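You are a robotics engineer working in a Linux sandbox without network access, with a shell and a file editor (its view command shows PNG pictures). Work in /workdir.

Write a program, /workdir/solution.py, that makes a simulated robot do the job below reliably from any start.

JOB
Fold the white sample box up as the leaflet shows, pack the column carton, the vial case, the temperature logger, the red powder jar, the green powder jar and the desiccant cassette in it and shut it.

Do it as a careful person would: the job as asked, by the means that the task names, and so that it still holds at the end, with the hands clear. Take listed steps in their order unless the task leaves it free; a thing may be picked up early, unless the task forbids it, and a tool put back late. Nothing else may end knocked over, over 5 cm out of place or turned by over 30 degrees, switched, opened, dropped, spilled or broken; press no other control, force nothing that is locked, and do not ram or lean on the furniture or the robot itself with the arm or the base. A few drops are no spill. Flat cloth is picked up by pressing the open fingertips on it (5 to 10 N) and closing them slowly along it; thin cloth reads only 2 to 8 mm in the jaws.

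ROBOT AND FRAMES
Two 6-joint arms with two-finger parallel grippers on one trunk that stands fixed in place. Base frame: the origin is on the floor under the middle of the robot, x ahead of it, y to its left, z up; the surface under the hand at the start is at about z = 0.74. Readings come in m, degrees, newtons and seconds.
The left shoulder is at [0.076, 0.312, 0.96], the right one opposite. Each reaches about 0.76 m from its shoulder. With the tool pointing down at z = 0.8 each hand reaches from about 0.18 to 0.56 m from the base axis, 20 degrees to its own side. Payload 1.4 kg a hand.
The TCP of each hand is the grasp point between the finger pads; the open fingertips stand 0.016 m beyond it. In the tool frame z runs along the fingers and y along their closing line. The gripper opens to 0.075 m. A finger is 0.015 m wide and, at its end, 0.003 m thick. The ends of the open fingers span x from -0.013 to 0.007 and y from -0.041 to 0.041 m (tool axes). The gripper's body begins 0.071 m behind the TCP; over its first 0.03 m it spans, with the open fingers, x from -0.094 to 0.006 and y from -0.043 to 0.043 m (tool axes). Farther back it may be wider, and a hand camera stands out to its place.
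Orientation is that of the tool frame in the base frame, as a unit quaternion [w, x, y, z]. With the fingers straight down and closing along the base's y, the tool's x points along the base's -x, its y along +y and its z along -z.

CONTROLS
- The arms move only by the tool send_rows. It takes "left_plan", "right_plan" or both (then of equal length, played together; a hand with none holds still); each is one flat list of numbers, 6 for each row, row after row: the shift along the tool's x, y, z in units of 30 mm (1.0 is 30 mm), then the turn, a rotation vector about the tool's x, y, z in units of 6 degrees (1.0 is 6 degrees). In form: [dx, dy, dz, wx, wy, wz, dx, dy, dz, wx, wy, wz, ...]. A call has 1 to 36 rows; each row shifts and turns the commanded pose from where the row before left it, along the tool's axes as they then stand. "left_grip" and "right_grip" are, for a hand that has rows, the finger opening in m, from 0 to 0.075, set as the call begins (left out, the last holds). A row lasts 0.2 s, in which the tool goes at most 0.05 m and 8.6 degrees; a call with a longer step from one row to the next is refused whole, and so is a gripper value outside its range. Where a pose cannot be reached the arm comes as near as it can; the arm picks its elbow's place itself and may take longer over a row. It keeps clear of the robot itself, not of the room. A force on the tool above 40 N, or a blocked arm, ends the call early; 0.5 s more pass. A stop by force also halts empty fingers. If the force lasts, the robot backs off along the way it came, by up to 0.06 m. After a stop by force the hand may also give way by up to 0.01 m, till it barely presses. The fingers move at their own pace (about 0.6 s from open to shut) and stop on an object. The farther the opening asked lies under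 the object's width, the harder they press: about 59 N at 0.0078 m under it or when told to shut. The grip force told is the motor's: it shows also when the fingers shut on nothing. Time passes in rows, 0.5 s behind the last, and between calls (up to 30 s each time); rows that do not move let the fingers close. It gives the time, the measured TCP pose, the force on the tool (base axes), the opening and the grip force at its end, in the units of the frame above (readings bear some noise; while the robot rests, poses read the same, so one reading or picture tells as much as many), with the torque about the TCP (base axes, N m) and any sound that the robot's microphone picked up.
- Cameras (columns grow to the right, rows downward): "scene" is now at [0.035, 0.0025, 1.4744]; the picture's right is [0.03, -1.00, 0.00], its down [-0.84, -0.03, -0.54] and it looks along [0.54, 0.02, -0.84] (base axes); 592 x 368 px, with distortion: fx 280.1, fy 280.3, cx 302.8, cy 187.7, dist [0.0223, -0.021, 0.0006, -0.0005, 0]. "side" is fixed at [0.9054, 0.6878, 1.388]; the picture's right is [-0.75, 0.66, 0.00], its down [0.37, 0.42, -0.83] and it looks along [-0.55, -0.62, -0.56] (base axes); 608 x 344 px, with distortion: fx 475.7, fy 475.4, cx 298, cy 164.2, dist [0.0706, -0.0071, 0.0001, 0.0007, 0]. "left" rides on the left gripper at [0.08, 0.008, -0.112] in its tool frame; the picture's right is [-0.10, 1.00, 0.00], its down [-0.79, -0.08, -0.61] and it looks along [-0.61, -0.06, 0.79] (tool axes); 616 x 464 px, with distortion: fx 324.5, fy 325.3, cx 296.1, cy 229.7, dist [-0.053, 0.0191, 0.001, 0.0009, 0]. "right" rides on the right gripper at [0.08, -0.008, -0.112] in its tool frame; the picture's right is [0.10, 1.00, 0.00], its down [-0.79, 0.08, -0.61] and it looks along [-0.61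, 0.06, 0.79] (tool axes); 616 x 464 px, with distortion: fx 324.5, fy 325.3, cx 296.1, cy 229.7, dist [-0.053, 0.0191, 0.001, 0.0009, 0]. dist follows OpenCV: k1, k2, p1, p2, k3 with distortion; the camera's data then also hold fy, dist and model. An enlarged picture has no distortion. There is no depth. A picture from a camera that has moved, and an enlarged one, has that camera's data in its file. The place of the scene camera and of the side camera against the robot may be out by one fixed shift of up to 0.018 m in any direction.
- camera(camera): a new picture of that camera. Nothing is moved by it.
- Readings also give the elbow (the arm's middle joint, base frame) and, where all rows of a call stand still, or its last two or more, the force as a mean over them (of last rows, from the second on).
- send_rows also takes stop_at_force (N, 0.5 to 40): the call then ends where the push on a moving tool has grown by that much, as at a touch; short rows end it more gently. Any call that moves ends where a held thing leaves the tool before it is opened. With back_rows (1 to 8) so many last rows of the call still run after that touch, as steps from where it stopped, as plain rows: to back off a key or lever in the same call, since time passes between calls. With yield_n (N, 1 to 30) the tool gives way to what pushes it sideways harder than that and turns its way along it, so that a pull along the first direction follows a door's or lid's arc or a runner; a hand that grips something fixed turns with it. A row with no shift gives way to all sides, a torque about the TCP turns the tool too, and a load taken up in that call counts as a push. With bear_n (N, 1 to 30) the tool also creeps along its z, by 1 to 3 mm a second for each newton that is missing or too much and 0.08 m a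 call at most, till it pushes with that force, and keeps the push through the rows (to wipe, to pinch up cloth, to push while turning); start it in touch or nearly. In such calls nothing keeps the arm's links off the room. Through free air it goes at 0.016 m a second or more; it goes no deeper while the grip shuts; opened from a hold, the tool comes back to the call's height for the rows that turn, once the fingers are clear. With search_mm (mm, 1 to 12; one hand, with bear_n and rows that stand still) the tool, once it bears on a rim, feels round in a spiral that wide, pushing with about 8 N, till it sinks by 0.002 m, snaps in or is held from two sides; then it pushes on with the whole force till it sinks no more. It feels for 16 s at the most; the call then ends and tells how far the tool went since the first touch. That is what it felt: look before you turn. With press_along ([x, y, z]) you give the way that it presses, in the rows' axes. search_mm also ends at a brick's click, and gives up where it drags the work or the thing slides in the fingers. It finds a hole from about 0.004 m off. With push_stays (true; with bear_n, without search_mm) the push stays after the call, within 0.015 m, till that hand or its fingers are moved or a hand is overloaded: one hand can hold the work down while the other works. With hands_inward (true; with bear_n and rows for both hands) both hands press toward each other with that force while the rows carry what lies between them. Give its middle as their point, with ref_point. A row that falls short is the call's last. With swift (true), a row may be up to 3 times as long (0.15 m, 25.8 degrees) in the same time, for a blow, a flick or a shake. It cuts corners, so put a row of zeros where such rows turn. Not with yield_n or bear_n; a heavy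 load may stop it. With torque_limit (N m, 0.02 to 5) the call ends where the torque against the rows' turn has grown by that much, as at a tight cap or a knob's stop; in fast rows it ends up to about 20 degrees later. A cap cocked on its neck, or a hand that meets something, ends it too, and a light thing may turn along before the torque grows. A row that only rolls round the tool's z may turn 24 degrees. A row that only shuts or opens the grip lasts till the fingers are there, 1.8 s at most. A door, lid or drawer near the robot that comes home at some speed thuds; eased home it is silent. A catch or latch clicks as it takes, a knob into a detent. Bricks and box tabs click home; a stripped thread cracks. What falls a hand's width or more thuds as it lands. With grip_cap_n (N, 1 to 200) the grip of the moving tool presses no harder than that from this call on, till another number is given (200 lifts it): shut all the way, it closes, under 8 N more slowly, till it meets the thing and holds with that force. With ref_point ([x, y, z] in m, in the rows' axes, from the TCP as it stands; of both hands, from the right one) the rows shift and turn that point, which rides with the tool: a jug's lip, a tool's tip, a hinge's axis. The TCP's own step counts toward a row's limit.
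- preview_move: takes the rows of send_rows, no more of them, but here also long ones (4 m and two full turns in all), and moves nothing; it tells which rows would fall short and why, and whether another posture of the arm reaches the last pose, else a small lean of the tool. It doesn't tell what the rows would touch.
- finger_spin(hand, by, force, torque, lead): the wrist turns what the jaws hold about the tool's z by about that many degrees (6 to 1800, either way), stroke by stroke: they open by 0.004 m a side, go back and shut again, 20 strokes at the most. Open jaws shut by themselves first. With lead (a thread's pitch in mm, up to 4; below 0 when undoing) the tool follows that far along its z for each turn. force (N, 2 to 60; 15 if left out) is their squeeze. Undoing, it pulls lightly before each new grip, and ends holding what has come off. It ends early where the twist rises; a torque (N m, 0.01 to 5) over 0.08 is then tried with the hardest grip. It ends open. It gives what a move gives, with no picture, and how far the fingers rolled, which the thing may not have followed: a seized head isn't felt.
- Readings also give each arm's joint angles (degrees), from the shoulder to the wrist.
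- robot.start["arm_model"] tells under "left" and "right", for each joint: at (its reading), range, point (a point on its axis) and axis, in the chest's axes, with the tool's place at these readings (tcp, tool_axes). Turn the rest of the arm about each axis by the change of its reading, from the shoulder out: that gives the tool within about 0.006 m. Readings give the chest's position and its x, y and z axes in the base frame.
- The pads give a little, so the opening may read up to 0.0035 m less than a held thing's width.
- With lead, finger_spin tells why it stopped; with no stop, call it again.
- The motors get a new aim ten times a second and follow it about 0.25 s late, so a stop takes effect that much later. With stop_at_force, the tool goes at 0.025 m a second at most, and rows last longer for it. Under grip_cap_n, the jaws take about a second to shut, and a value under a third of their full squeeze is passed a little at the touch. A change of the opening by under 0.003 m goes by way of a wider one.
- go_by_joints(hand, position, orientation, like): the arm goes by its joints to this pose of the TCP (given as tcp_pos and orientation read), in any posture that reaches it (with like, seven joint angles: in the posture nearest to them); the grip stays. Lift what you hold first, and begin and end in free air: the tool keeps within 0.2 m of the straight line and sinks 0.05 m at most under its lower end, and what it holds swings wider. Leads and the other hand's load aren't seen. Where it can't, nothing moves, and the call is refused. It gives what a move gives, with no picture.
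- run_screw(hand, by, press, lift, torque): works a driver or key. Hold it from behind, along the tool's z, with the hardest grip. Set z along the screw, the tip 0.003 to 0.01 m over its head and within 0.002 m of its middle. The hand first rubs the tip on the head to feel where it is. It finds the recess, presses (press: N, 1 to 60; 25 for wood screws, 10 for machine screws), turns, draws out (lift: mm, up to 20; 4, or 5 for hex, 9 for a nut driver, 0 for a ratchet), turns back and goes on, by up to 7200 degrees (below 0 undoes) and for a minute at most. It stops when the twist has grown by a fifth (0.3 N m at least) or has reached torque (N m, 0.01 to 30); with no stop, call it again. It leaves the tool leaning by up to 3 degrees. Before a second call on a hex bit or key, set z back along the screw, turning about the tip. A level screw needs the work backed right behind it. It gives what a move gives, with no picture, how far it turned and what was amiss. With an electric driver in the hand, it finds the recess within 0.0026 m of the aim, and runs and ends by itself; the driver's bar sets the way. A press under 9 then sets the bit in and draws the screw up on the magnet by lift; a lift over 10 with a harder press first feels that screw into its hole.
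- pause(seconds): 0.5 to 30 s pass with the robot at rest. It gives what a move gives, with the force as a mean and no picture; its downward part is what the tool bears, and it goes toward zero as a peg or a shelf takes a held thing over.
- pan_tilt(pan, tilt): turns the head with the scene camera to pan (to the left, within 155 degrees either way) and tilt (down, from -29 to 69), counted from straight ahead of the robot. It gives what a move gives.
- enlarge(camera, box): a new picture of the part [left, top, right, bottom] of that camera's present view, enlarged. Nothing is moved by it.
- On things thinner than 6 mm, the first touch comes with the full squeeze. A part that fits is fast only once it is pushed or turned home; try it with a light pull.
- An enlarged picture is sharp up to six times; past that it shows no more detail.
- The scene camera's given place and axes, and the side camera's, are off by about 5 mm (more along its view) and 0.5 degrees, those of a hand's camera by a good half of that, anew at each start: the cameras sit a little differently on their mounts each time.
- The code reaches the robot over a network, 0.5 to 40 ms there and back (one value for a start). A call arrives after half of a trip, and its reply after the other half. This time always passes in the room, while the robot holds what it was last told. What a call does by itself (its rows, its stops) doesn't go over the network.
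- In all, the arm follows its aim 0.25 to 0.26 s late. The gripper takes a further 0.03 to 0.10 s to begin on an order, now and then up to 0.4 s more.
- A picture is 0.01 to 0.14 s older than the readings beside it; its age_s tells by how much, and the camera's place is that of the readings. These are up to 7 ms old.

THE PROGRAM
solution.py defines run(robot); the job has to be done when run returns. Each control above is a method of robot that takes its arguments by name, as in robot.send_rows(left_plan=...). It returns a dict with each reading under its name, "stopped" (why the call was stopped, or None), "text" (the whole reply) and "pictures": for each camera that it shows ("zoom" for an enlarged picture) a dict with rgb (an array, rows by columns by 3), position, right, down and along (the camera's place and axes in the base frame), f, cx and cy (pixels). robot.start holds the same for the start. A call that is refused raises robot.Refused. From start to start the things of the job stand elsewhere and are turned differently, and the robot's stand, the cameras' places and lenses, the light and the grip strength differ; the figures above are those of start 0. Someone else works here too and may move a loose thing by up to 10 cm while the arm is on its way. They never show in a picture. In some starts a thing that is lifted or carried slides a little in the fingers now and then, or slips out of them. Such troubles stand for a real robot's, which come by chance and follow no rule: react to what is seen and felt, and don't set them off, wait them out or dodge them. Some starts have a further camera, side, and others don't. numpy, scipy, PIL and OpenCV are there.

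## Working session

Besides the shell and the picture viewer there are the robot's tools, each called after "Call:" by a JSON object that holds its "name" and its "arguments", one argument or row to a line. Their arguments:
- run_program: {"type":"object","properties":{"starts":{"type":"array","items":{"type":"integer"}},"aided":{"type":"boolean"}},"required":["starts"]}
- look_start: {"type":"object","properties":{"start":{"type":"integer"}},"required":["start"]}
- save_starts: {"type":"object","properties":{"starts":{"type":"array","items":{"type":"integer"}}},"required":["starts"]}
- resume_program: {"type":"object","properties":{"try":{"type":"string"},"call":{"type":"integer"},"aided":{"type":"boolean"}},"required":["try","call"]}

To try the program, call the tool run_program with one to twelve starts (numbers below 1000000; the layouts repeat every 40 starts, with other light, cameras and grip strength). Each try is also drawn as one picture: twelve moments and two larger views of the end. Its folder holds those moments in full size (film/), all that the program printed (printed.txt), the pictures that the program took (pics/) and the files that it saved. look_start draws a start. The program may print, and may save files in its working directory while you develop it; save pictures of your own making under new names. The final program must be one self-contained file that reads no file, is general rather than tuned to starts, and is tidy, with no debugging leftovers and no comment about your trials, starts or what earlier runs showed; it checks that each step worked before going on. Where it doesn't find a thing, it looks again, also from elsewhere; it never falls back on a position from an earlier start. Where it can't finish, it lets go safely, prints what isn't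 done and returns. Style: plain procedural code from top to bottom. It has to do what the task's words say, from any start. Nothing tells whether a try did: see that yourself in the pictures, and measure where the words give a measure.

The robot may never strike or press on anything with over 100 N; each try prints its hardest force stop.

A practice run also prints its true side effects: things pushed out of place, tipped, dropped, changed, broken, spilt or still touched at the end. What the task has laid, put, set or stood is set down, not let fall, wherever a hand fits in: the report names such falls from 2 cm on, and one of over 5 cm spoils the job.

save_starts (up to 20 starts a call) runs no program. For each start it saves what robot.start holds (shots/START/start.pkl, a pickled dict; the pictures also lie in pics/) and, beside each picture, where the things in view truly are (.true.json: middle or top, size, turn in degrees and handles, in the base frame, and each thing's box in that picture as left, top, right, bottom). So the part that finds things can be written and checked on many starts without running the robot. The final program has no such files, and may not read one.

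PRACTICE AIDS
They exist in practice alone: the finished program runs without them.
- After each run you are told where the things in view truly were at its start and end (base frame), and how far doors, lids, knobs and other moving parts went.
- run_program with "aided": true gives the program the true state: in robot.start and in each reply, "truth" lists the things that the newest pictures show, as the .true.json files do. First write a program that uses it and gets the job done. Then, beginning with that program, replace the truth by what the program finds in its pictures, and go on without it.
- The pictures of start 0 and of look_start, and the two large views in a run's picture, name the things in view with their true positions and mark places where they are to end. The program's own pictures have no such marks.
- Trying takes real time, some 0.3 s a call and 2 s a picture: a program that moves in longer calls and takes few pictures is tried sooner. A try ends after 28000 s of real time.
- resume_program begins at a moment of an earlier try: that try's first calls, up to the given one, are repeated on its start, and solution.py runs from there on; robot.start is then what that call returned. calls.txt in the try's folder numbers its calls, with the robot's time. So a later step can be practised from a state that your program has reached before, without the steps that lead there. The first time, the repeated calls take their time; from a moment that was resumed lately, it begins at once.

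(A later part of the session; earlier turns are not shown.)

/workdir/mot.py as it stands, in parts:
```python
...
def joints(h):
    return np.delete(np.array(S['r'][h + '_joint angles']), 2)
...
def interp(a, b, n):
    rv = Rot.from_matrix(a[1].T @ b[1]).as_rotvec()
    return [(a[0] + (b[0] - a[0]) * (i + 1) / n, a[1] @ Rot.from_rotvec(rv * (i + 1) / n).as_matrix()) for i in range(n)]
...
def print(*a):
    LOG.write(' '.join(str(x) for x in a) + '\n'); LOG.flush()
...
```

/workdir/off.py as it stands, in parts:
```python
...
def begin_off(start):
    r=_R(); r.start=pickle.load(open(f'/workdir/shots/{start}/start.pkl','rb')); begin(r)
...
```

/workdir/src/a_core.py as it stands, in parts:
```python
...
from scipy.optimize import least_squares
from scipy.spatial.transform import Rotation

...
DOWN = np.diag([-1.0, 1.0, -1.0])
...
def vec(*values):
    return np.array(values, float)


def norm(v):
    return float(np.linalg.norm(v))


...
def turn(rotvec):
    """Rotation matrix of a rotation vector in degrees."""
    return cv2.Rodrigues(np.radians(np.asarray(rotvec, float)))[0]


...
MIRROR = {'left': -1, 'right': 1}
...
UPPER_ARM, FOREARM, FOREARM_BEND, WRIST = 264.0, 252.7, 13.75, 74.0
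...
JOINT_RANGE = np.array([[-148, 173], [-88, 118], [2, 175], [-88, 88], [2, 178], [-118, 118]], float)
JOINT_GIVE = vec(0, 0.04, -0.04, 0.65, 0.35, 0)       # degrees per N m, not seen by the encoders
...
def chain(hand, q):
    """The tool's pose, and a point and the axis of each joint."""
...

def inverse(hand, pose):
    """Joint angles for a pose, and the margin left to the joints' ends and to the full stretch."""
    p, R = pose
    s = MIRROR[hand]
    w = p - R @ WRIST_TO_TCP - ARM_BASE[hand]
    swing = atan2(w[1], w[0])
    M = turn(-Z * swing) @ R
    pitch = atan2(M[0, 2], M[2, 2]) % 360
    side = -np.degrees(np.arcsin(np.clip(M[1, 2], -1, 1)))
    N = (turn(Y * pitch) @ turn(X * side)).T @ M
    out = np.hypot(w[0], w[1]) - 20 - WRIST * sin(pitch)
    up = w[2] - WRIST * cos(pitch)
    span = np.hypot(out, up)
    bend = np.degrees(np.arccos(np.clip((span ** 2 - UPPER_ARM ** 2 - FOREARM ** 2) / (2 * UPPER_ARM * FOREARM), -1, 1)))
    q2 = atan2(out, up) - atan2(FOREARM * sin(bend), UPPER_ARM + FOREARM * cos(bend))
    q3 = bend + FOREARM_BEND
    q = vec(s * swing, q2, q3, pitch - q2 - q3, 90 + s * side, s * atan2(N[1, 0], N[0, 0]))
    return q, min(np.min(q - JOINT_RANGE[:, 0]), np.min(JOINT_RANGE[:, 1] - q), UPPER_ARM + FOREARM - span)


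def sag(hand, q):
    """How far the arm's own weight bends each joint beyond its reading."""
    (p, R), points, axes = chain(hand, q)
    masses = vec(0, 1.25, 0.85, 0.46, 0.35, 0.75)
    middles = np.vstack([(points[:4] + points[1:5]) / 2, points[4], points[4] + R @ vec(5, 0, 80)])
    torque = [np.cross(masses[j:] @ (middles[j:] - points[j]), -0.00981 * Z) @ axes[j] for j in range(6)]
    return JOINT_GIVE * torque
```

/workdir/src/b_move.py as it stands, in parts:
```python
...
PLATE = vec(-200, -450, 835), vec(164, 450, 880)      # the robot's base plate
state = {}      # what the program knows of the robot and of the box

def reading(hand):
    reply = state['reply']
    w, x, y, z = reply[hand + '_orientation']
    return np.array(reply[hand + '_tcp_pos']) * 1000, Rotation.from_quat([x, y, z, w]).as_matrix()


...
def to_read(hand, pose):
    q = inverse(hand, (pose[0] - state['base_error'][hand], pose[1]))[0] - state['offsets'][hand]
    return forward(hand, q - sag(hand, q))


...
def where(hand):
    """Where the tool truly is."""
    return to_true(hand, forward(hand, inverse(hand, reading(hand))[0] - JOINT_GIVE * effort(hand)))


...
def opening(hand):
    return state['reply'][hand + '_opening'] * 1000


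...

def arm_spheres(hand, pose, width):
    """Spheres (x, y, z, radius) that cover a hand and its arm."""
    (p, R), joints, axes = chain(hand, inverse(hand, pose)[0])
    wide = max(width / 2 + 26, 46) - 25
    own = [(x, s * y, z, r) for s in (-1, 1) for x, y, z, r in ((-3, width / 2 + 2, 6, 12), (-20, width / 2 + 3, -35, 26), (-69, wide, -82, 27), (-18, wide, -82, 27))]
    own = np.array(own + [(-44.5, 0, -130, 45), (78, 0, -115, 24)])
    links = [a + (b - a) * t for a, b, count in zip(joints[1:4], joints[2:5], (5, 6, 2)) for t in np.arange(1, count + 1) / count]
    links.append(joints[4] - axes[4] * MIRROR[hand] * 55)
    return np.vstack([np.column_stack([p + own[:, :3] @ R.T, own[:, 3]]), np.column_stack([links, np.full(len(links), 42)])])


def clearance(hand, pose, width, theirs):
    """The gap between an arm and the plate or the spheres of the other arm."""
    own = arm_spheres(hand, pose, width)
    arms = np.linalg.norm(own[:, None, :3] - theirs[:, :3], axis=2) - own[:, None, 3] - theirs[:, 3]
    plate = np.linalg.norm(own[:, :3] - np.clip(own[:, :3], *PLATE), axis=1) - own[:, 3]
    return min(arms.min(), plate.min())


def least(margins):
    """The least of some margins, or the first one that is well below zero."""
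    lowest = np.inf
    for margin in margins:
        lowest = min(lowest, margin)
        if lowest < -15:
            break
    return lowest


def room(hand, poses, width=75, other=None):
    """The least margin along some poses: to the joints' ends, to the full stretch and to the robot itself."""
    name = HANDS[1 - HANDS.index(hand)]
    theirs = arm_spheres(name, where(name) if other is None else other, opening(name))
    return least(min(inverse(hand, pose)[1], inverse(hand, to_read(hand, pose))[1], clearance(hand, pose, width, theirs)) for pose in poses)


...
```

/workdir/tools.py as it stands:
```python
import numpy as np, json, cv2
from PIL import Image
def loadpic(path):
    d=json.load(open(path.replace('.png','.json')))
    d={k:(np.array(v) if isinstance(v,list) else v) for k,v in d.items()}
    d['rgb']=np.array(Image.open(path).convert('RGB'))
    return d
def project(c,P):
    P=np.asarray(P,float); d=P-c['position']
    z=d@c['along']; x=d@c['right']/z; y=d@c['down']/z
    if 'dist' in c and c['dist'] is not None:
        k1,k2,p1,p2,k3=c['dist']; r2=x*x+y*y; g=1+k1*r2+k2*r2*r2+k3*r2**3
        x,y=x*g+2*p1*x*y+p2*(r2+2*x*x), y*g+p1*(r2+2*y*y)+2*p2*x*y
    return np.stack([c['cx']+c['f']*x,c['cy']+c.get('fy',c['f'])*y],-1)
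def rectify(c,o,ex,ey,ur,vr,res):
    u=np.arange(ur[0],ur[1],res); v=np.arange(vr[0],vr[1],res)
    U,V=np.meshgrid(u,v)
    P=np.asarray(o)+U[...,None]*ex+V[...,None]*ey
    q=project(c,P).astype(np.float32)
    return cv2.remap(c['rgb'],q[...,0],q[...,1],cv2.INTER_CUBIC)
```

```bash
cd /workdir; cat src/k_front.py src/l_pack.py src/m_lid.py src/n_run.py
```

```text
# ---------------------------------------------------------------- the front wall and its inner wall
# The right hand holds the front wall upright, the left one tucks the inner wall down round the ears and clamps it,
# and the right one presses the wall top until the tabs click into their slots.

def stand_front(crease, goal):
    """Raise the front wall to an angle and hold it there."""
    pin = min(widest_pin(crease), 33)
    if not straddle(crease, pin):
        return False
    if crease['angle'] < 40:
        steps = ((30, goal),)
        ready = (bear(crease, [(pin, 75, -2)], 22, share=0.8)
                 and bear(crease, [(pin, 67, -2)], 22, share=0.8, grip=jaw_opening(crease, pin - 3, 20, 62), grip_cap_n=11, rest=2)
                 and roll_up(crease, (-2, 20), 22))
    else:
        steps = [(roll, angle) for roll, angle in ((12, 58), (24, 73)) if angle > crease['angle'] + 4] + [(34, goal)]
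        ready = bear(crease, [(pin, 75, -2)], 17, 0.15, share=0.9)
    for roll, angle in steps:
        pin = bite_now(crease)[0]
        width = min(jaw_opening(crease, pin - 2, roll, angle), 72)
        ready = ready and bear(crease, [(pin, width, roll)], 18, 0.22, rest=2, grip=width, grip_cap_n=40)
        rlog(crease, 'F%d' % angle)
    return ready


def hem_pose(y, z, roll, width, lean=11):
    """The left tool with its inner fingertip at (y, z), near the front wall's near end."""
    R = box_axes() @ turn(-X * roll) @ turn(-Y * lean) @ DOWN
    return on_box(-81, y, z) - R @ vec(6, -width / 2, 16), R


def hem_top_pose(z):
    R = box_axes() @ turn(X * 6) @ turn(Y * 8) @ turn(-Z * 65) @ DOWN
    return on_box(84, 83, z) - R @ vec(-3, 0, 16), R


def hem_room():
    crease = crease_at('front wall', 1, 14)
    plunge = hem_pose(72, 30, 22, 46)
    bent = loaded('left', plunge, wrench(plunge[1], box_axes() @ vec(0, 7, -5)))
    press = hem_top_pose(53)
    margins = (lambda: on_table(on_box(-70, 80, 0)), lambda: 485 - norm((press[0] - ARM_BASE['right'])[:2]),
               lambda: room('left', [hem_pose(74, 14, 2, 22, 3), hem_pose(74, 90, 2, 22, 3), plunge, bent, hem_pose(57, 62, 28, 46)], 46, park_pose('right')),
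               lambda: room('right', [press, raised(press, 50), bite_pose(crease, 27, 52, 34), bite_pose(crease, 5, 75, -2, 115)], 52, park_pose('left')) - 5)
    return least(margin() for margin in margins)


def tuck_inner_wall():
    """Press the inner wall down along an arc and pinch it to the front wall."""
    if not arrive('left', hem_pose(63, 98, 28, 46), hem_pose(63, 80, 28, 46), step=15, within=2, grip=46):
        return False
    for angle, push in ((-8, 2), (8, 5), (25, 7), (42, 8), (58, 8)):
        y, z = 89 - 32 * cos(angle), 57 - 32 * sin(angle)
        pose = hem_pose(y, z, 28 if angle < 50 else 22, 46)
        load = wrench(pose[1], box_axes() @ vec(0, sin(max(angle, 0)), -cos(angle)) * push, vec(6, -23, 16))
        if not glide('left', [pose], [load], rest=2) or where('left')[0][2] > pose[0][2] + 15:
            hemlog(y, z)
            return False
        hemlog(y, z)
    return (glide('left', [hem_pose(73, 27, 16, 28)], box_axes() @ vec(0, 6, -5), grip=28, grip_cap_n=55, rest=3)
            and glide('left', [hem_pose(75, 26, 12, 16)], box_axes() @ vec(0, 2, -6), grip=0, rest=3))


def leave_hem():
    """Draw the right hand out from beside the left one."""
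    p, R = where('right')
    way = [(p + box_axes() @ vec(*by), R) for by in ((0, 0, 0), (7, 1, 14), (22, -6, 44), (40, -30, 74), (45, -100, 105))]
    return glide('right', way, step=12, rest=0, grip=opening('right') + 4, grip_cap_n=200)


def clamp_hem():
    """Take the hem deep between the left fingers."""
    for y, z, roll, width, push in ((78, 34, 4, 12, (0, 0, -5)), (74, 32, 2, 22, (0, 1, -2)), (74, 14, 2, 22, (0, 1, -7)), (79, 14, 0, 10, (0, 0, -5))):
        if not glide('left', [hem_pose(y, z, roll, width, 3)], box_axes() @ vec(*push), grip=width * (width > 20), grip_cap_n=200, rest=3):
            return False
        hemlog(y, z)
    return True


def press_hem():
    """Press the wall top down while the left fingers let the inner wall slip into its slots."""
    p, R = where('left')
    top = hem_top_pose(53)
    top = top[0] + box_axes() @ Y * ((p + R @ TIP - on_box(0, 82, 0)) @ box_axes() @ Y), top[1]
    aside = top[0] + box_axes() @ vec(0, -90, 50), top[1]
    clicks = state['clicks']
    if (swing('right', aside, grip=0, grip_cap_n=20) and arrive('right', raised(top, 40), raised(top, 12), step=20, within=1.5)
            and glide('left', [(p, R)], grip=0, grip_cap_n=6, rest=3) and glide('right', [top], -Z * 10) and glide('right', [top], -Z * 29, rest=30)):
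        hemlog(0, 29)
        for width in (15, 26, 0, 26):
            if not set_grip('left', width, rows=9, grip_cap_n=30) or state['clicks'] > clicks + 1:
                break
            hemlog(width, 0)
        set_grip('left', 30, rows=15, grip_cap_n=200)
    lift_off('right', 50)
    withdraw('right')


def hem_locked():
    angles = state['angles']
    return angles['front wall'] > 82 and angles['wall top'] > 74 and flap_angle('inner wall') > 168


def roll_in_front():
    for _ in range(9):
        if hem_locked():
            return
        if state['angles']['front wall'] < 13:
            crease_flap('inner wall', 72, 66, 60)
            crease_flap('front wall', 25, 18, 15)
        make_room(hem_room)
        crease = crease_at('front wall', 1, 14 if state['angles']['front wall'] > 38 else 20)
        if crease['angle'] <= 38:
            if stand_front(crease, 80):
                set_grip('right', None, rows=22)
            let_go(crease)
        else:
            checkpoint('front')
            swing('left', hem_pose(150, 115, 28, 44), grip=44, grip_cap_n=200)
            if stand_front(crease, 85) and tuck_inner_wall():
                hemlog(0, 1)
                if leave_hem() and clamp_hem():
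                    press_hem()
                lift_off('left', 90, grip=30, grip_cap_n=200)
            else:
                p, R = where('left')
                glide('left', [(p, R), hem_pose(60, 62, 28, 46), hem_pose(63, 105, 28, 46), hem_pose(160, 125, 28, 46)], step=12, grip=46, rest=0)
                let_go(crease)
        look('front wall', 'wall top', 'inner wall')
    if not hem_locked():
        raise Trouble('the inner wall would not lock')


# ---------------------------------------------------------------- packing

PAD = vec(-3, 0, 8)


def grasp_pose(foot, heading, lean, roll, back, width):
    """The tool at a thing that stands on `foot`. `heading` is the way that the fingers' sloping edge faces, `back` the offset from the middle."""
    R = turn(Z * heading) @ turn(X * roll) @ turn(-Y * lean) @ DOWN
    low = 2 + 10 * sin(lean) + 8 * cos(lean) + abs(sin(roll)) * (width / 2 + 3)
    return foot - turn(Z * heading) @ X * back + Z * low - R @ PAD, R


def put_pose(name, lean, roll, back):
    (_, width, _), place, _ = GOODS[name]
    return grasp_pose(on_box(*place, CARD), state['place'][2] - 90, lean, roll, back, width)


def packing_room():
    return least(room('left', [raised(put_pose(name, 24, 5, 0), up) for up in (0, 75)], 60, park_pose('right')) for name in GOODS)


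def choose_grasp(name, found):
    """A grasp (heading, lean, roll, offset, roll when put down) that leaves the arm room at the thing and at its place in the box."""
    (length, width, _), foot = found['size'], found['foot']
    radial = atan2(*(foot - ARM_BASE['left'])[1::-1])
    headings = [found['heading'] + 180 * k for k in range(-2, 3)] if length > width else [-90, -60, -120, -30, 0, 30]
    headings = [heading for heading in headings if abs(heading - radial) < 112]
    grasps = [(heading, lean, roll * np.sign(radial - heading), back * (length - width), roll * np.sign(radial - heading) / 2 + more)
              for roll, back in ((0, 0), (0, 0.2), (6, 0.2), (12, 0.2), (18, 0.2), (24, 0.2)) for lean in (18, 26, 8)
              for heading in headings for more in (0, 6)]

    def margin(grasp):
        heading, lean, roll, back, then = grasp
        poses = grasp_pose(foot, heading, lean, roll, back, width + 20), put_pose(name, lean, then, back)
        return room('left', [raised(pose, up) for pose in poses for up in (0, 75)], width + 25)

    return first_fit(grasps, margin, 8)


def holding(found):
    return abs(opening('left') - found['size'][1] - 1) < 7


def pick_up(name, found):
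    """Take a thing in the left hand. Gives the grasp, or None if the thing isn't held."""
    for _ in range(3):
        heading, lean, roll, back, _ = grasp = choose_grasp(name, found)
        width = found['size'][1]
        above = raised(grasp_pose(found['foot'], heading, lean, roll, back, width + 20), 70)
        if not swing('left', above, grip=width + 24, grip_cap_n=200, rest=2):
            return None
        before, found = found, find_thing(name, hand_view('left'))
        if found is None:
            return None
        turned = (found['heading'] - before['heading'] + 90) % 180 - 90 if found['size'][0] > found['size'][1] else 0
        if norm(found['foot'] - before['foot']) < 12 and abs(turned) < 12:
            break
    else:
        return None
    pose = grasp_pose(found['foot'], heading + turned, lean, roll, back, width + 20)
    log('  grasp', name, np.round(grasp), room('left', [pose]).round())
    if arrive('left', raised(pose, 28), pose, step=15, within=1.5, tries=2) and set_grip('left', 0, rows=5, grip_cap_n=25) and holding(found):
        if glide('left', [raised(pose, 28)], step=10, rest=0) and holding(found):
            return grasp
    lift_off('left', 60, grip=width + 24, grip_cap_n=200)
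    return None


def carry_in(name, found, grasp):
    """Carry the held thing low to the box and set it down in its place."""
    _, lean, _, back, roll = grasp
    put = put_pose(name, lean, roll, back)
    start = aim('left')
    if (move('left', raised(start, 42), step=25) and swing('left', raised(put, 68)) and holding(found)
            and arrive('left', raised(put, 28), step=15, within=2, tries=1) and holding(found)):
        arrive('left', raised(put, -0.5), step=7, within=3, tries=1)
        log('  down', (where('left')[0] - put[0]), wrist_force('left'))
        set_grip('left', found['size'][1] + 9, rows=2, grip_cap_n=200)
    elif holding(found):
        set_down()
    lift_off('left', max(TABLE + 95 - where('left')[0][2], 10))


def set_down():
    """Lower whatever the left hand holds until it rests, and open the fingers."""
    regain('left')
    move('left', raised(aim('left'), TABLE + 20 - aim('left')[0][2]), step=8, stop_at_force=6)
    set_grip('left', opening('left') + 12, grip_cap_n=200)


def packed(name, found, slack):
    """Whether a thing lies flat in the box, within `slack` mm of its place and clear of where the wings and the flap come down."""
    corners = (thing_corners(found) - on_box(0, 0, 0)) @ box_axes()
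    off = norm((found['foot'] - on_box(*GOODS[name][1], 0))[:2])
    return found['size'] == GOODS[name][0] and off < slack and np.abs(corners[:, 0]).max() < 92 and -88 < corners[:, 1].min() < corners[:, 1].max() < 70


def pack():
    tries = dict.fromkeys(GOODS, 0)
    while True:
        look()
        for name in GOODS:
            found = search_thing(name)
            if not packed(name, found, 11 + 8 * tries[name]):
                break
        else:
            return
        tries[name] += 1
        if tries[name] > 5:
            raise Trouble('the %s could not be packed' % name)
        grasp = pick_up(name, found)
        if grasp is not None:
            carry_in(name, found, grasp)


# ---------------------------------------------------------------- the back wall and the lid

def flap_pose(back, lid, height):
    """The right tool astride the lid's flap, with the back wall and the lid at the given angles."""
    p, R = panel_pose('lid flap', angles={**state['angles'], 'back wall': back, 'lid': lid})
    axes = R @ turn(X * 90) @ turn(-Y * 12) @ DOWN
    return p + R @ (PANELS['lid flap'][1] - Y * height) - axes @ TIP, axes


def sweep_pose(back, lid, reach=24):
    """The closed right jaws behind the lid's top end, `reach` mm past it."""
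    p, R = panel_pose('lid', angles={'back wall': back, 'lid': lid})
    roll = np.interp(back + lid, (45, 100, 150), (45, 20, 10))
    axes = box_axes() @ turn(X * roll) @ turn(-Y * np.interp(back + lid, (30, 80, 130, 165), (10, 25, 25, 10))) @ DOWN
    down = box_axes() @ turn(X * min(roll - 13, 90 - back - lid)) @ -Z
    return p + R @ vec(0, -297.4, 0) + down * reach - axes @ vec(0, 3, 16), axes


def lid_top_pose(lid, along):
    """The closed right fingertips on the lid, `along` mm from its hinge."""
    p, R = panel_pose('lid', angles={'back wall': 90, 'lid': lid})
    axes = box_axes() @ turn(X * 25) @ turn(-Y * 10) @ DOWN
    return p + R @ vec(0, -135.1 - along, -1) - axes @ TIP, axes


def left_tips_pose(x, y, z, roll):
    """The closed left fingertips at a point of the box, with the hand leaning toward the tray."""
    R = box_axes() @ turn(-X * roll) @ DOWN
    return on_box(x, y, z) - R @ TIP, R


def tuck_pose(lid, flap, along):
    """The closed left fingertips on the flap's outer face."""
    p, R = panel_pose('lid flap', angles={'back wall': 90, 'lid': lid, 'lid flap': flap})
    return left_tips_pose(*box_axes().T @ (p + R @ vec(0, -297.4 - along, -1) - on_box(0, 0, 0)), 52)


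def lid_room():
    right = [sweep_pose(*step) for step in ((14, 0), (55, 12), (90, 15), (90, 30))] + [lid_top_pose(45, 130), lid_top_pose(90, 110)]
    if state['angles']['back wall'] < 25:
        right += [flap_pose(0, 0, 90), flap_pose(0, 0, 16), flap_pose(40, 14, 16)]
    left = left_tips_pose(-20, -10, 3, 35), left_tips_pose(0, 91, 42, 58), left_tips_pose(0, 160, 110, 58), tuck_pose(71, 102, 31)
    margins = (packing_room, lambda: room('right', right, 10, park_pose('left')) + 4, lambda: room('left', left, 10, park_pose('right')),
               lambda: on_table(on_box(-50, -10, 0)))
    return least(margin() for margin in margins)


def sweep(steps, push=1.6, **options):
    pushes = [box_axes() @ vec(0, sin(back + lid), cos(back + lid)) * push for back, lid in steps]
    return glide('right', [sweep_pose(*step) for step in steps], pushes, step=10, swivel=5, **options)


def get_behind_lid(back, lid):
    p, R = sweep_pose(back, lid)
    behind = box_axes() @ -Y * 28
    return (swing('right', (p + behind - R[:, 2] * 30 + Z * 50, R), grip=0, grip_cap_n=20)
            and glide('right', [(p + behind, R), (p, R)], step=15, swivel=7, rest=0))


def leave_lid():
    """Draw the right hand back from behind the lid."""
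    p, R = where('right')
    glide('right', [(p + box_axes() @ vec(0, -45, 15), R)], step=25, rest=0)
    regain('right')


def raise_lid():
    """The left fingertips hold the bottom down while the right hand lifts the lid by its flap and then pushes it up from behind."""
    for _ in range(3):
        make_room(lid_room)
        on = left_tips_pose(-20, -10, CARD, 35)
        back, lid = state['angles']['back wall'], state['angles']['lid']
        ready = (swing('left', raised(on, 90), grip=0, grip_cap_n=20)
                 and glide('left', [raised(on, 8), on, on], [np.zeros(3), np.zeros(3), -Z * 14], step=12))
        if ready and back + lid < 11:
            ready = (swing('right', flap_pose(back, lid, 90), grip=40, grip_cap_n=200) and arrive('right', flap_pose(back, lid, 16), step=20, within=2)
                     and set_grip('right', 0, rows=4, grip_cap_n=25) and opening('right') > 1)
            steps = (8, 8), (22, 14), (45, 14)
            ready = (ready and glide('right', [flap_pose(*step, 16) for step in steps],
                                     [box_axes() @ vec(0, sin(step[0]), cos(step[0])) * 1.5 for step in steps], step=10, rest=12)
                     and glide('right', [flap_pose(24, 3, 16)], step=12, rest=0))
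            p, R = where('right')
            glide('right', [(p, R), (p, R), (p - R[:, 2] * 45, R), (p - R[:, 2] * 45 + Z * 30, R)], step=12, grip=45, grip_cap_n=200, rest=0)
            back, lid = 14, 0
        if ready and get_behind_lid(back, lid):
            if sweep([step for step in ((22, 6), (35, 12), (55, 14), (75, 14), (90, 17)) if step[0] > back], rest=20):
                sweep([(75, 14), (50, 6), (40, 0)], 0, rest=0)
            leave_lid()
        lift_off('left', 95)
        look('back wall', 'lid')
        if state['angles']['back wall'] > 28:
            return
    raise Trouble('the lid would not stay up')


def lower_lid():
    """Bring the lid down to just above the front wall, with the left fingertips keeping the box from sliding."""
    back, lid = state['angles']['back wall'], state['angles']['lid']
    if not (swing('left', left_tips_pose(0, 130, 100, 58), grip=0, grip_cap_n=20)
            and arrive('left', left_tips_pose(0, 110, 42, 58), left_tips_pose(0, 91, 42, 58), step=15, within=2) and get_behind_lid(back, lid)):
        return False
    steps = [step for step in ((60, 14), (78, 14), (90, 16), (90, 30)) if sum(step) > back + lid + 4]
    if steps and not sweep(steps, rest=0):
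        return False
    for lid, along in ((45, 130), (58, 118), (70, 110)):
        if lid == 70 and not glide('left', [left_tips_pose(0, 135, 50, 58), left_tips_pose(0, 135, 100, 58)], step=15, rest=0):
            return False
        pose = lid_top_pose(lid, along)
        if not glide('right', [pose], box_axes() @ vec(0, cos(lid), -sin(lid)) * 1.2, step=8, rest=2) or where('right')[0][2] > pose[0][2] + 9:
            return False
        say(lid)
    return True


def tuck_flap():
    """Push the flap in behind the front wall while the lid comes down."""
    start = min(state['angles']['lid flap'], 80)
    if not arrive('left', tuck_pose(71, start - 25, 34), step=15, within=2):
        return False
    for flap, push in ((start - 5, 1), (88, 3 + (77 - start) / 8), (103, 5 + (77 - start) / 8)):
        if not glide('left', [tuck_pose(71, flap, 31)], box_axes() @ vec(0, cos(70 + flap), -sin(70 + flap)) * push, rest=2):
            return False
        say('tuck')
    goal = lid_top_pose(80, 110)
    done = glide_both({'right': [goal], 'left': [tuck_pose(76, 103, 30)]}, {'right': -Z * 3, 'left': box_axes() @ -Y * push})
    say('down')
    return done and where('right')[0][2] < goal[0][2] + 4


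def lid_shut():
    angles = state['angles']
    return angles['back wall'] > 84 and angles['back wall'] + angles['lid'] > 176 and angles['lid flap'] > 70


def shut_lid():
    for _ in range(4):
        make_room(lid_room, 0)
        tucked = state['angles']['back wall'] + state['angles']['lid'] > 166 and state['angles']['lid flap'] > 70
        if tucked:
            tucked = swing('right', raised(lid_top_pose(80, 110), 50), grip=0, grip_cap_n=20)
        else:
            tucked = lower_lid() and tuck_flap()
            p, R = where('left')
            glide('left', [(p + box_axes() @ vec(0, 30, 15), R), (p + box_axes() @ vec(0, 110, 70), R)], step=20, rest=0)
        if tucked and glide('right', [lid_top_pose(91, 110)], -Z * 6, rest=2) and glide('right', [lid_top_pose(91, 110)], -Z * 11, rest=30):
            lift_off('right', 70)
        else:
            glide('right', [lid_top_pose(45, 130), sweep_pose(90, 16), sweep_pose(60, 14), sweep_pose(40, 8)], step=15, swivel=7, rest=0)
            leave_lid()
        look('back wall', 'lid', 'lid flap')
        if lid_shut():
            return
    raise Trouble('the lid would not stay shut')


# ---------------------------------------------------------------- the job

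def measure_blank(guess):
    """Find the flat blank in an enlarged picture of the scene camera."""
    view = scene_view(blank_corners(guess))
    place, share = match_blank(view, guess, (36, 36), guess[2] + np.arange(-8, 9, 2), 3)
    return view, place, share


def get_bearings():
    """Find the blank, use its outline to learn the errors of the arms and the cameras, and map the table round it."""
    park(*HANDS)
    for _ in range(3):
        _, before, _ = measure_blank(find_blank())
        views = survey(before)
        view, after, share = measure_blank(before)
        if share > 0.3 and norm((after - before) * vec(1, 1, 2)) < 7:
            place, sightings = calibrate(views, before)
            log('calibrated', place, true_place(), len(views), [sum(s[0]['hand'] == hand for s in sightings) for hand in HANDS])
            if all(sum(found[0]['hand'] == hand for found in sightings) >= 2 for hand in HANDS):
                break
    else:
        raise Trouble('the flat box could not be measured')
    seen, _, _ = sight_blank(view, after)
    state['scene_error'] = difference(view['given'], compose(box_pose(place), seen))
    state.update(place=place, angles=dict.fromkeys(PANELS, 0.0))
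    map_table(scene_view())
    log('scene', state['scene_error'], 'edge', state['table edge'])


def fold_sides():
    for side in SIDES:
        crease_flap(side + ' wall', 89, 83.5, 79)


def crease_lid():
    for side in SIDES:
        crease_flap(side + ' wing', 93, 89.5, 87)
    crease_flap('lid flap', 71, 62, 55)


def let_go_safely():
    if 8 < opening('left') < 60 and state['reply']['left_grip_force'] > 5:
        set_down()
    for hand in HANDS:
        if where(hand)[0][2] < TABLE + 110:
            lift_off(hand, 80, grip=min(opening(hand) + 25, 75), grip_cap_n=200)
    park(*HANDS)


STEPS = (('finding the box', get_bearings), ('the side walls', fold_sides), ('the ears', fold_ears), ('the front wall', roll_in_front),
         ("the lid's wings and flap", crease_lid), ('the back wall', raise_lid), ('packing', pack), ('shutting the lid', shut_lid))


def run(robot):
    begin(robot)
    for index, (_, step) in enumerate(STEPS):
        try:
            step()
        except (Trouble, robot.Refused) as trouble:
            let_go_safely()
            print('Stopped: %s. Not done: %s.' % (trouble, ', '.join(name for name, _ in STEPS[index:])))
            return
    print('The box is folded, packed and shut.')
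```

```bash
cd /workdir; cat dev.py g.py off.py t.py
```

```text
# ================================================================ DEV ONLY
import pickle as _pk, time as _tm, os as _os, glob as _gl
np.set_printoptions(suppress=True, linewidth=200, precision=1)
_LOG = open('log.txt', 'w')
def log(*a):
    _LOG.write(' '.join(str(x) for x in a) + '\n'); _LOG.flush()
_SHORT = {'right side': 'nS', 'left side': 'fS', 'right front ear': 'nFE', 'left front ear': 'fFE', 'right back ear': 'nBE', 'left back ear': 'fBE', 'front wall': 'F', 'wall top': 'T', 'inner wall': 'I', 'back wall': 'B', 'lid': 'L', 'right lid wing': 'nW', 'left lid wing': 'fW', 'lid flap': 'LF'}
_DEV = dict(calls=0, truth=[], pics=0)
class _Proxy:
    def __init__(self, robot):
        self._r = robot; self.start = robot.start; self.Refused = robot.Refused
        _DEV['truth'] = robot.start.get('truth') or []
    def __getattr__(self, name):
        f = getattr(self._r, name)
        def g(**kw):
            try: r = f(**kw)
            except self.Refused as e:
                log('  REFUSED', name, e); raise
            finally: _DEV['calls'] += 1
            if r.get('truth'): _DEV['truth'] = r['truth']
            if name in ('send_rows', 'go_by_joints'):
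                extra = [l for l in r['text'].split('\n') if not l.startswith(('stop', 't:', 'left_', 'right_', 'chest', 'head', 'left joints', 'right joints'))]
                if extra: log('  #%d TEXT' % _DEV['calls'], extra)
                if r['stopped']: log('  #%d STOP' % _DEV['calls'], r['stopped'][11:70], 'of', len(kw.get('right_plan') or kw.get('left_plan') or []) // 6)
            return r
        return g
def true_place():
    for t in _DEV['truth']:
        if t['name'] == 'white sample box':
            return vec(t['centre'][0] * 1000, t['centre'][1] * 1000, (t['yaw']) % 360 - 180)
def true_angles():
    known = state.setdefault('_angles', {k: 0.0 for k in _SHORT.values()})
    known.update({_SHORT[t['name'][17:]]: t['now'] for t in _DEV['truth'] if 'now' in t and t['name'][17:] in _SHORT})
    return known
def tinfo():
    seen = [_SHORT.get(t['name'][17:]) for t in _DEV['truth']]
    out = ' '.join(('%s=%.0f' if kv[0] in seen else '%s~%.0f') % kv for kv in true_angles().items() if abs(kv[1]) > 0.6)
    for t in _DEV['truth']:
        if t['name'] == 'white sample box': out += ' box %s' % true_place() + (' tilt %s' % t['tilt'] if t['tilt'] else '')
    return out
def show(hand, tag='', local=(0, 0, 16)):
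    c, B = box_pose(state['place']); p, R = where(hand); r = state['reply']; a = aim(hand)
    log('#%d' % _DEV['calls'], tag, hand[0], 'tip', B.T @ (p + R @ vec(*local) - c), 'lag', B.T @ (p - a[0]), B.T @ rotvec(R @ a[1].T), 'F', wrist_force(hand), 'o %.1f g %.0f |' % (opening(hand), r[hand + '_grip_force']), tinfo())
def checkpoint(name):
    name += '%d' % _DEV['calls']
    _pk.dump(({k: v for k, v in state.items() if k not in ('robot', 'reply')}, _DEV['calls']), open('ck_%s.pkl' % name, 'wb'))
    log('CHECKPOINT', name, 'call', _DEV['calls'], 't', state['reply']['t'], tinfo())
def restore(robot, run, name):
    s, _DEV['calls'] = _pk.load(open('/workdir/runs/%s/ck_%s.pkl' % (run, name), 'rb'))
    state['push'] = {h: np.zeros(6) for h in HANDS}; state.update(s); state['push'] = {h: np.resize(np.append(v, np.zeros(3)), 6) for h, v in state['push'].items()}; state['robot'] = robot; state['reply'] = robot.start; state.setdefault('clicks', 0)
def snap(cam, pt=(0, 0, 0), half=150):
    c, B = box_pose(state['place']); P = c + B @ vec(*pt)
    if cam in HANDS: return state['robot'].camera(camera=cam)
    pts = P + np.array([[x, y, z] for x in (-1, 1) for y in (-1, 1) for z in (-0.3, 0.3)]) * half
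    if cam == 'scene': return scene_view(pts)
    v = state['side']; q = project(v, pts); H, W = v['gray'].shape
    lo, hi = q.min(0), q.max(0); hw = min(max(hi[0] - lo[0], (hi[1] - lo[1]) * W / H) / 2 * 0.8, W / 2); hh = hw * H / W
    m = np.clip((lo + hi) / 2, (hw, hh), (W - hw, H - hh))
    return state['robot'].enlarge(camera='side', box=[int(m[0] - hw), int(m[1] - hh), int(m[0] + hw), int(m[1] + hh)])
def at(pt, R, local=(0, 0, 16)):
    c, B = box_pose(state['place']); R = B @ R
    return c + B @ vec(*pt) - R @ vec(*local), R
def tool(spin, lean=0, toward=0):
    """box-frame orientation: spin about z, then top of the tool leans `lean` deg toward azimuth `toward`"""
    return turn(vec(-sin(toward), cos(toward), 0) * lean) @ turn(Z * spin) @ DOWN
def margin(hand, pose): return inverse(hand, to_read(hand, pose))[1]
def bx(v): return box_pose(state['place'])[1] @ vec(*v)
def tip(hand, local=(0, 0, 16)):
    c, B = box_pose(state['place']); p, R = where(hand); return B.T @ (p + R @ vec(*local) - c)
def wrist_force(hand):
    """sideways force that the tips exert, from the lag of the soft wrist joints (box axes)"""
    q = inverse(hand, reading(hand))[0]; dq = inverse(hand, state['command'][hand])[0] - q
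    (p, R), pts, ax = chain(hand, q)
    J = np.cross(ax, (p + R @ Z * 16 - pts) / 1000); w = 1 / (np.radians(JOINT_LAG) * JOINT_STIFFNESS + 0.02)
    F = np.linalg.lstsq(J * w[:, None], np.radians(dq) * JOINT_STIFFNESS * w, rcond=None)[0]
    return box_pose(state['place'])[1].T @ F
_LONG = dict(nS='near wall', fS='far wall', nFE='near front ear', fFE='far front ear', nBE='near back ear', fBE='far back ear', F='front wall', T='wall top', I='inner wall', B='back wall', L='lid', nW='near wing', fW='far wing', LF='lid flap')
def sync():
    if true_place() is not None: state['place'] = true_place() + (0, 0.7, 0.3)
    state['angles'] = {_LONG[k]: v for k, v in true_angles().items()}
def _unused(): pass
def record(kind, view, **more):
    n = _DEV['calls']; _os.makedirs('looks', exist_ok=True)
    _pk.dump(dict(kind=kind, view={k: v for k, v in view.items() if k != 'gray'}, before=dict(place=state['place'], angles=dict(state['angles'])), truth=_DEV['truth'],
                  known=dict(true_angles()), hands={h: where(h) for h in HANDS}, **more), open('looks/%04d.pkl' % n, 'wb'))
def true_look(*names):
    park(*HANDS)
    low = np.vstack([panel_corners(n) for n in PANELS]); pts = np.vstack([low + d for d in ((30, 30, 0), (-30, -30, 0), (30, -30, 50), (-30, 30, 50))])
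    if set(names) & {'back wall', 'lid'}: pts = np.vstack([pts] + [on_box(x, y, z) for x in (-130, 130) for y, z in ((-250, 230), (0, 230))])
    record('box', scene_view(pts), names=names)
    old = dict(state.get('angles', {})); sync(); log('   look #%d t%.0f' % (_DEV['calls'], state['reply']['t']), ' '.join('%s=%.0f' % (k, v) for k, v in true_angles().items() if abs(v - old.get(_LONG[k], 0)) > 1.5), state['place'].round())
def true_thing(name):
    for t in _DEV['truth']:
        if t['name'] == name: return dict(foot=vec(t['centre'][0], t['centre'][1], t['foot_top_z'][0]) * 1000, heading=t['yaw'], size=GOODS[name][0])
def true_find(name, view):
    record('thing', view, name=name); return true_thing(name)
def true_search(name):
    if _DEV.get('searched') != state['reply']['t']:
        _DEV['searched'] = state['reply']['t']
        record('things', scene_view(np.array([on_box(x, y, 0) for x in (-150, 220) for y in (-100, 520)])))
    return true_thing(name)
def say(tag): log('  ', tag, fresh('B L LF'), (true_place() - state['place']).round() if true_place() is not None else '', 'R', tip('right')[1:].round(), 'L', tip('left')[1:].round())
_DEV['trace'] = False
def trace(crease, tag):
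    if not _DEV['trace']:
        if tag[:4] in ('roll', 'draw', 'flat'): log('     %s d%.0f o%.0f r%.0f' % (tag[:8], *bite_now(crease)), ' '.join('%s=%.0f' % (k, v) for k, v in true_angles().items() if abs(v - state['angles'][_LONG[k]]) > 3))
        return
    pin, w, roll = bite_now(crease); F = bx(wrist_force('right'))
    moving = {k: v for k, v in true_angles().items() if abs(v - state['angles'][_LONG[k]]) > 3}
    log('#%d' % _DEV['calls'], tag, 'd%.0f o%.0f r%.0f N%.0f f%.0f g%.0f' % (pin, w, roll, -F[2], norm(force('right')), state['reply']['right_grip_force']), 'lag%.0f' % norm(state['command']['right'][0] - reading('right')[0]), ' '.join('%s=%.0f' % kv for kv in moving.items()), '' if true_place() is None else 'b%.0f' % ((true_place() - state['place'])[:2] @ crease['out'][:2]))
def guarded(f):
    def run(robot):
        try: f(robot)
        except Exception as e:
            import traceback; log(traceback.format_exc()[-700:])
    return run
def fresh(keys):
    seen = [_SHORT.get(t['name'][17:]) for t in _DEV['truth']]; A = true_angles()
    return ' '.join('%s=%.0f' % (k, A[k]) for k in keys.split() if k in seen)
def hemlog(y, z):
    w = opening('left'); t = tip('left', (6, -w / 2, 16)); R = box_axes().T @ where('left')[1]
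    log('#%d' % _DEV['calls'], 'goal %.0f,%.0f at %.0f,%.0f roll%.0f' % (y, z, t[1], t[2], atan2(-R[1, 2], -R[2, 2])), 'F', wrist_force('left').round(), 'o%.0f g%.0f' % (w, state['reply']['left_grip_force']), fresh('F T I nS fS nFE fFE'), (true_place() - state['place']).round() if true_place() is not None else '')
def earlog(side, end):
    log('   #%d' % _DEV['calls'], side, end, fresh('nS fS nFE fFE nBE fBE'), (true_place() - state['place']).round() if true_place() is not None else '')
def rlog(crease, tag):
    pin, w, roll = bite_now(crease)
    log('#%d' % _DEV['calls'], tag, 'd%.1f o%.1f r%.1f g%.0f' % (pin, w, roll, state['reply']['right_grip_force']), fresh('F T I nS fS nFE fFE'), (true_place() - state['place']).round() if true_place() is not None else '')
def staged(robot, ck=None, first=0, last=99):
    robot = _Proxy(robot); t0 = _tm.time()
    if ck: restore(robot, *ck)
    else:
        begin(robot)
        if 'side' in robot.start['pictures']: pic = robot.start['pictures']['side']; state['side'] = make_view(pic, given_pose(pic))
    for index, (name, step) in list(enumerate(STEPS))[first:last]:
        try: step()
        except Trouble as e:
            log('TROUBLE', e, tinfo()); checkpoint('trouble'); let_go_safely(); return
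        if not ck or True: state['reply'] = robot.pause(seconds=0.5)
        checkpoint('s%d_' % (index + 1)); log('   real %.0f cpu %.0f' % (_tm.time() - t0, _tm.process_time()))
    print('DONE')
run = guarded(run)
import glob,pickle,os,json
for _f in sorted(glob.glob('/workdir/src/*.py')): exec(compile(open(_f).read(),_f,'exec'))
from tools import loadpic
from PIL import Image
np.set_printoptions(suppress=True,linewidth=200,precision=1)
class _R: pass
def begin_off(start):
    r=_R(); r.start=pickle.load(open(f'/workdir/shots/{start}/start.pkl','rb')); begin(r)
def load_ck(run,name):
    s,_=pickle.load(open(f'/workdir/runs/{run}/ck_{name}.pkl','rb')); state.update(s)
def view_off(path):
    pic=loadpic(path); kind=os.path.basename(path)[4:-4]
    if kind in HANDS:
        read=compose(given_pose(pic),invert(state['mount'][kind]))
        v=make_view(pic,hand_camera_pose(kind,to_true(kind,read))); v.update(hand=kind,read=read)
    else:
        v=make_view(pic,nudged(given_pose(pic),state['scene_error'])); v['given']=given_pose(pic)
    return v
def dots(im,px,col,r=1):
    for q in np.clip(px,-999,9999): cv2.circle(im,(int(round(q[0])),int(round(q[1]))),r,col,-1)
def grid(ims,cols,path='/workdir/v/a.png',sc=1):
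    h=max(i.shape[0] for i in ims); w=max(i.shape[1] for i in ims)
    W=np.zeros((h*((len(ims)+cols-1)//cols),w*cols,3),np.uint8)
    for k,i in enumerate(ims): W[(k//cols)*h:(k//cols)*h+i.shape[0],(k%cols)*w:(k%cols)*w+i.shape[1]]=i
    if sc!=1: W=cv2.resize(W,None,fx=sc,fy=sc,interpolation=cv2.INTER_AREA)
    Image.fromarray(W).save(path)
exec(open('off.py').read())
import json,time
def log(*a): print(*a)
def shift_box(goal): state['place']=goal+0.
for st,edge in ((17,262),(4,308),(2,195),(15,304),(12,195),(11,195)):
    begin_off(st)
    for h in HANDS:
        p,R=park_pose(h); q=Rotation.from_matrix(R).as_quat(); state['reply'][h+'_tcp_pos']=p/1000; state['reply'][h+'_orientation']=np.roll(q,1); state['command'][h]=p,R
    T={t['name']:t for ff in glob.glob(f'shots/{st}/pics/*.true.json') for t in (lambda d:d if isinstance(d,list) else d.get('things',d))(json.load(open(ff)))}
    b=T['white sample box']; pl=state['place']=vec(b['centre'][0]*1e3,b['centre'][1]*1e3,b['yaw']%360-180); A=state['angles']={n:0 for n in PANELS}
    P=map_points(); ty=T['vial case']['centre'][1]*1e3-42
    other=(P[...,1]>ty-112)|((P[...,0]>edge+(345 if edge<200 else 395))&(P[...,1]>pl[1]-200))
    state['free']=cv2.distanceTransform(1-other.astype(np.uint8),cv2.DIST_L2,3)*4; state['table edge']=edge
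    print('START',st,pl); t=time.time()
    for n in ('near wall','far wall'): print(n,end=' '); make_room(lambda: bite_room(best_crease(n))); A[n]=85
    print('ears',end=' '); make_room(lambda: least(ear_room(o,*best_ear_grip(o)) for o in EARS),5)
    for e in EARS: A[ear_name(e)]=85
    for n,a in (('inner wall',72),('front wall',25)): print(n,end=' '); make_room(lambda: bite_room(best_crease(n))); A[n]=a
    print('hem',end=' '); make_room(hem_room); A.update({'front wall':90,'wall top':86,'inner wall':94})
    for n,a in (('near wing',92),('far wing',92),('lid flap',72)): print(n,end=' '); make_room(lambda: bite_room(best_crease(n))); A[n]=a
    print('lid',end=' '); make_room(lid_room); print('time',round(time.time()-t))
```

```bash
cd /workdir; cat > t3.py <<'E'
exec(open('off.py').read())
import time,timeit
begin_off(17)
pose=(vec(400,-200,800),DOWN); q=inverse('right',pose)[0]
for n,f in dict(turn=lambda:turn(Z*3),inverse=lambda:inverse('right',pose),chain=lambda:chain('right',q),sag=lambda:sag('right',q),spheres=lambda:arm_spheres('right',pose,40),room1=lambda:room('right',[pose]),room5=lambda:room('right',[pose]*5),where=lambda:where('left')).items():
    print(n, round(timeit.timeit(f,number=200)/200*1e6),'us')
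E
python3 t3.py; ls runs | tail -3; du -sh runs
```

```text
turn 14 us
inverse 71 us
chain 54 us
sag 277 us
spheres 278 us
room1 2300 us
room5 5590 us
where 868 us
078_start17
079_start17
080_start17
856M	runs
```

```bash
cd /workdir; python3 - <<'E'
import re
s=open('src/a_core.py').read()
s=s.replace("""    torque = [np.cross(masses[j:] @ (middles[j:] - points[j]), -0.00981 * Z) @ axes[j] for j in range(6)]
    return JOINT_GIVE * torque
""","""    levers = np.triu(np.ones((6, 6))) * masses @ middles - np.cumsum(masses[::-1])[::-1, None] * points
    return JOINT_GIVE * 0.00981 * (levers[:, 0] * axes[:, 1] - levers[:, 1] * axes[:, 0])
""")
s=s.replace("""    return q, min(np.min(q - JOINT_RANGE[:, 0]), np.min(JOINT_RANGE[:, 1] - q), UPPER_ARM + FOREARM - span)
""","""    return q, min(joint_room(q), UPPER_ARM + FOREARM - span)
""")
s=s.replace('''def inverse(hand, pose):''','''def joint_room(q):
    return min((q - JOINT_RANGE[:, 0]).min(), (JOINT_RANGE[:, 1] - q).min())


def inverse(hand, pose):''')
open('src/a_core.py','w').write(s)
s=open('src/b_move.py').read()
a=s.index('def arm_spheres'); b=s.index('def least')
s=s[:a]+'''def arm_spheres(hand, pose, width):
    """Spheres (x, y, z, radius) that cover a hand and its arm."""
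    (p, R), joints, axes = chain(hand, inverse(hand, pose)[0])
    wide = max(width / 2 + 26, 46) - 25
    own = [(x, s * y, z, r) for s in (-1, 1) for x, y, z, r in ((-3, width / 2 + 2, 6, 12), (-20, width / 2 + 3, -35, 26), (-69, wide, -82, 27), (-18, wide, -82, 27))]
    own = np.array(own + [(-44.5, 0, -130, 45), (78, 0, -115, 24)])
    own[:, :3] = p + own[:, :3] @ R.T
    links = np.full((len(ALONG_LINKS) + 1, 4), 42.0)
    links[:-1, :3] = ALONG_LINKS @ joints[1:5]
    links[-1, :3] = joints[4] - axes[4] * MIRROR[hand] * 55
    return np.vstack([own, links])


def clearance(hand, pose, width, theirs):
    """The gap between an arm and the plate or the spheres of the other arm."""
    own = arm_spheres(hand, pose, width)
    arms = cdist(own[:, :3], theirs[:, :3]) - own[:, 3:] - theirs[:, 3]
    plate = np.linalg.norm(own[:, :3] - own[:, :3].clip(*PLATE), axis=1) - own[:, 3]
    return min(arms.min(), plate.min())


'''+s[b:]
s=s.replace("""state = {}      # what""","""ALONG_LINKS = np.array([np.interp(np.arange(4), (t - 1, t, t + 1), (0, 1, 0)) for t in np.r_[0.2:1:0.2, 1:2:1 / 6, 2:3.1:0.5]])
state = {}      # what""")
s=s.replace('''    theirs = arm_spheres(name, where(name) if other is None else other, opening(name))
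    return least(min(inverse(hand, pose)[1], inverse(hand, to_read(hand, pose))[1], clearance(hand, pose, width, theirs)) for pose in poses)
''','''    theirs = arm_spheres(name, reading(name) if other is None else other, opening(name))

    def margin(pose):
        q, free = inverse(hand, (pose[0] - state['base_error'][hand], pose[1]))
        return free if free < -15 else min(free, joint_room(q - state['offsets'][hand]), clearance(hand, pose, width, theirs))

    return least(margin(pose) for pose in poses)
''')
open('src/b_move.py','w').write(s)
s=open('src/a_core.py').read()
s=s.replace("from scipy.spatial.transform","from scipy.spatial.distance import cdist\nfrom scipy.spatial.transform")
open('src/a_core.py','w').write(s)
E
cat >> t3.py <<'E'
print(sag('right',q)*10, ALONG_LINKS.round(2)[[0,4,5,10,12]], len(ALONG_LINKS))
(p, R), points, axes = chain('right', q)
masses = vec(0, 1.25, 0.85, 0.46, 0.35, 0.75)
middles = np.vstack([(points[:4] + points[1:5]) / 2, points[4], points[4] + R @ vec(5, 0, 80)])
print(JOINT_GIVE*[np.cross(masses[j:] @ (middles[j:] - points[j]), -0.00981 * Z) @ axes[j] for j in range(6)]*10)
E
python3 t3.py
```

```text
turn 10 us
inverse 72 us
chain 74 us
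sag 85 us
spheres 109 us
room1 399 us
room5 1356 us
where 554 us
[ 0.   3.6 -1.7 -0.2  0.  -0. ] [[0.8 0.2 0.  0. ]
 [0.  1.  0.  0. ]
 [0.  0.8 0.2 0. ]
 [0.  0.  1.  0. ]
 [0.  0.  0.  1. ]] 13
[ 0.   3.6 -1.7 -0.2  0.  -0. ]
```

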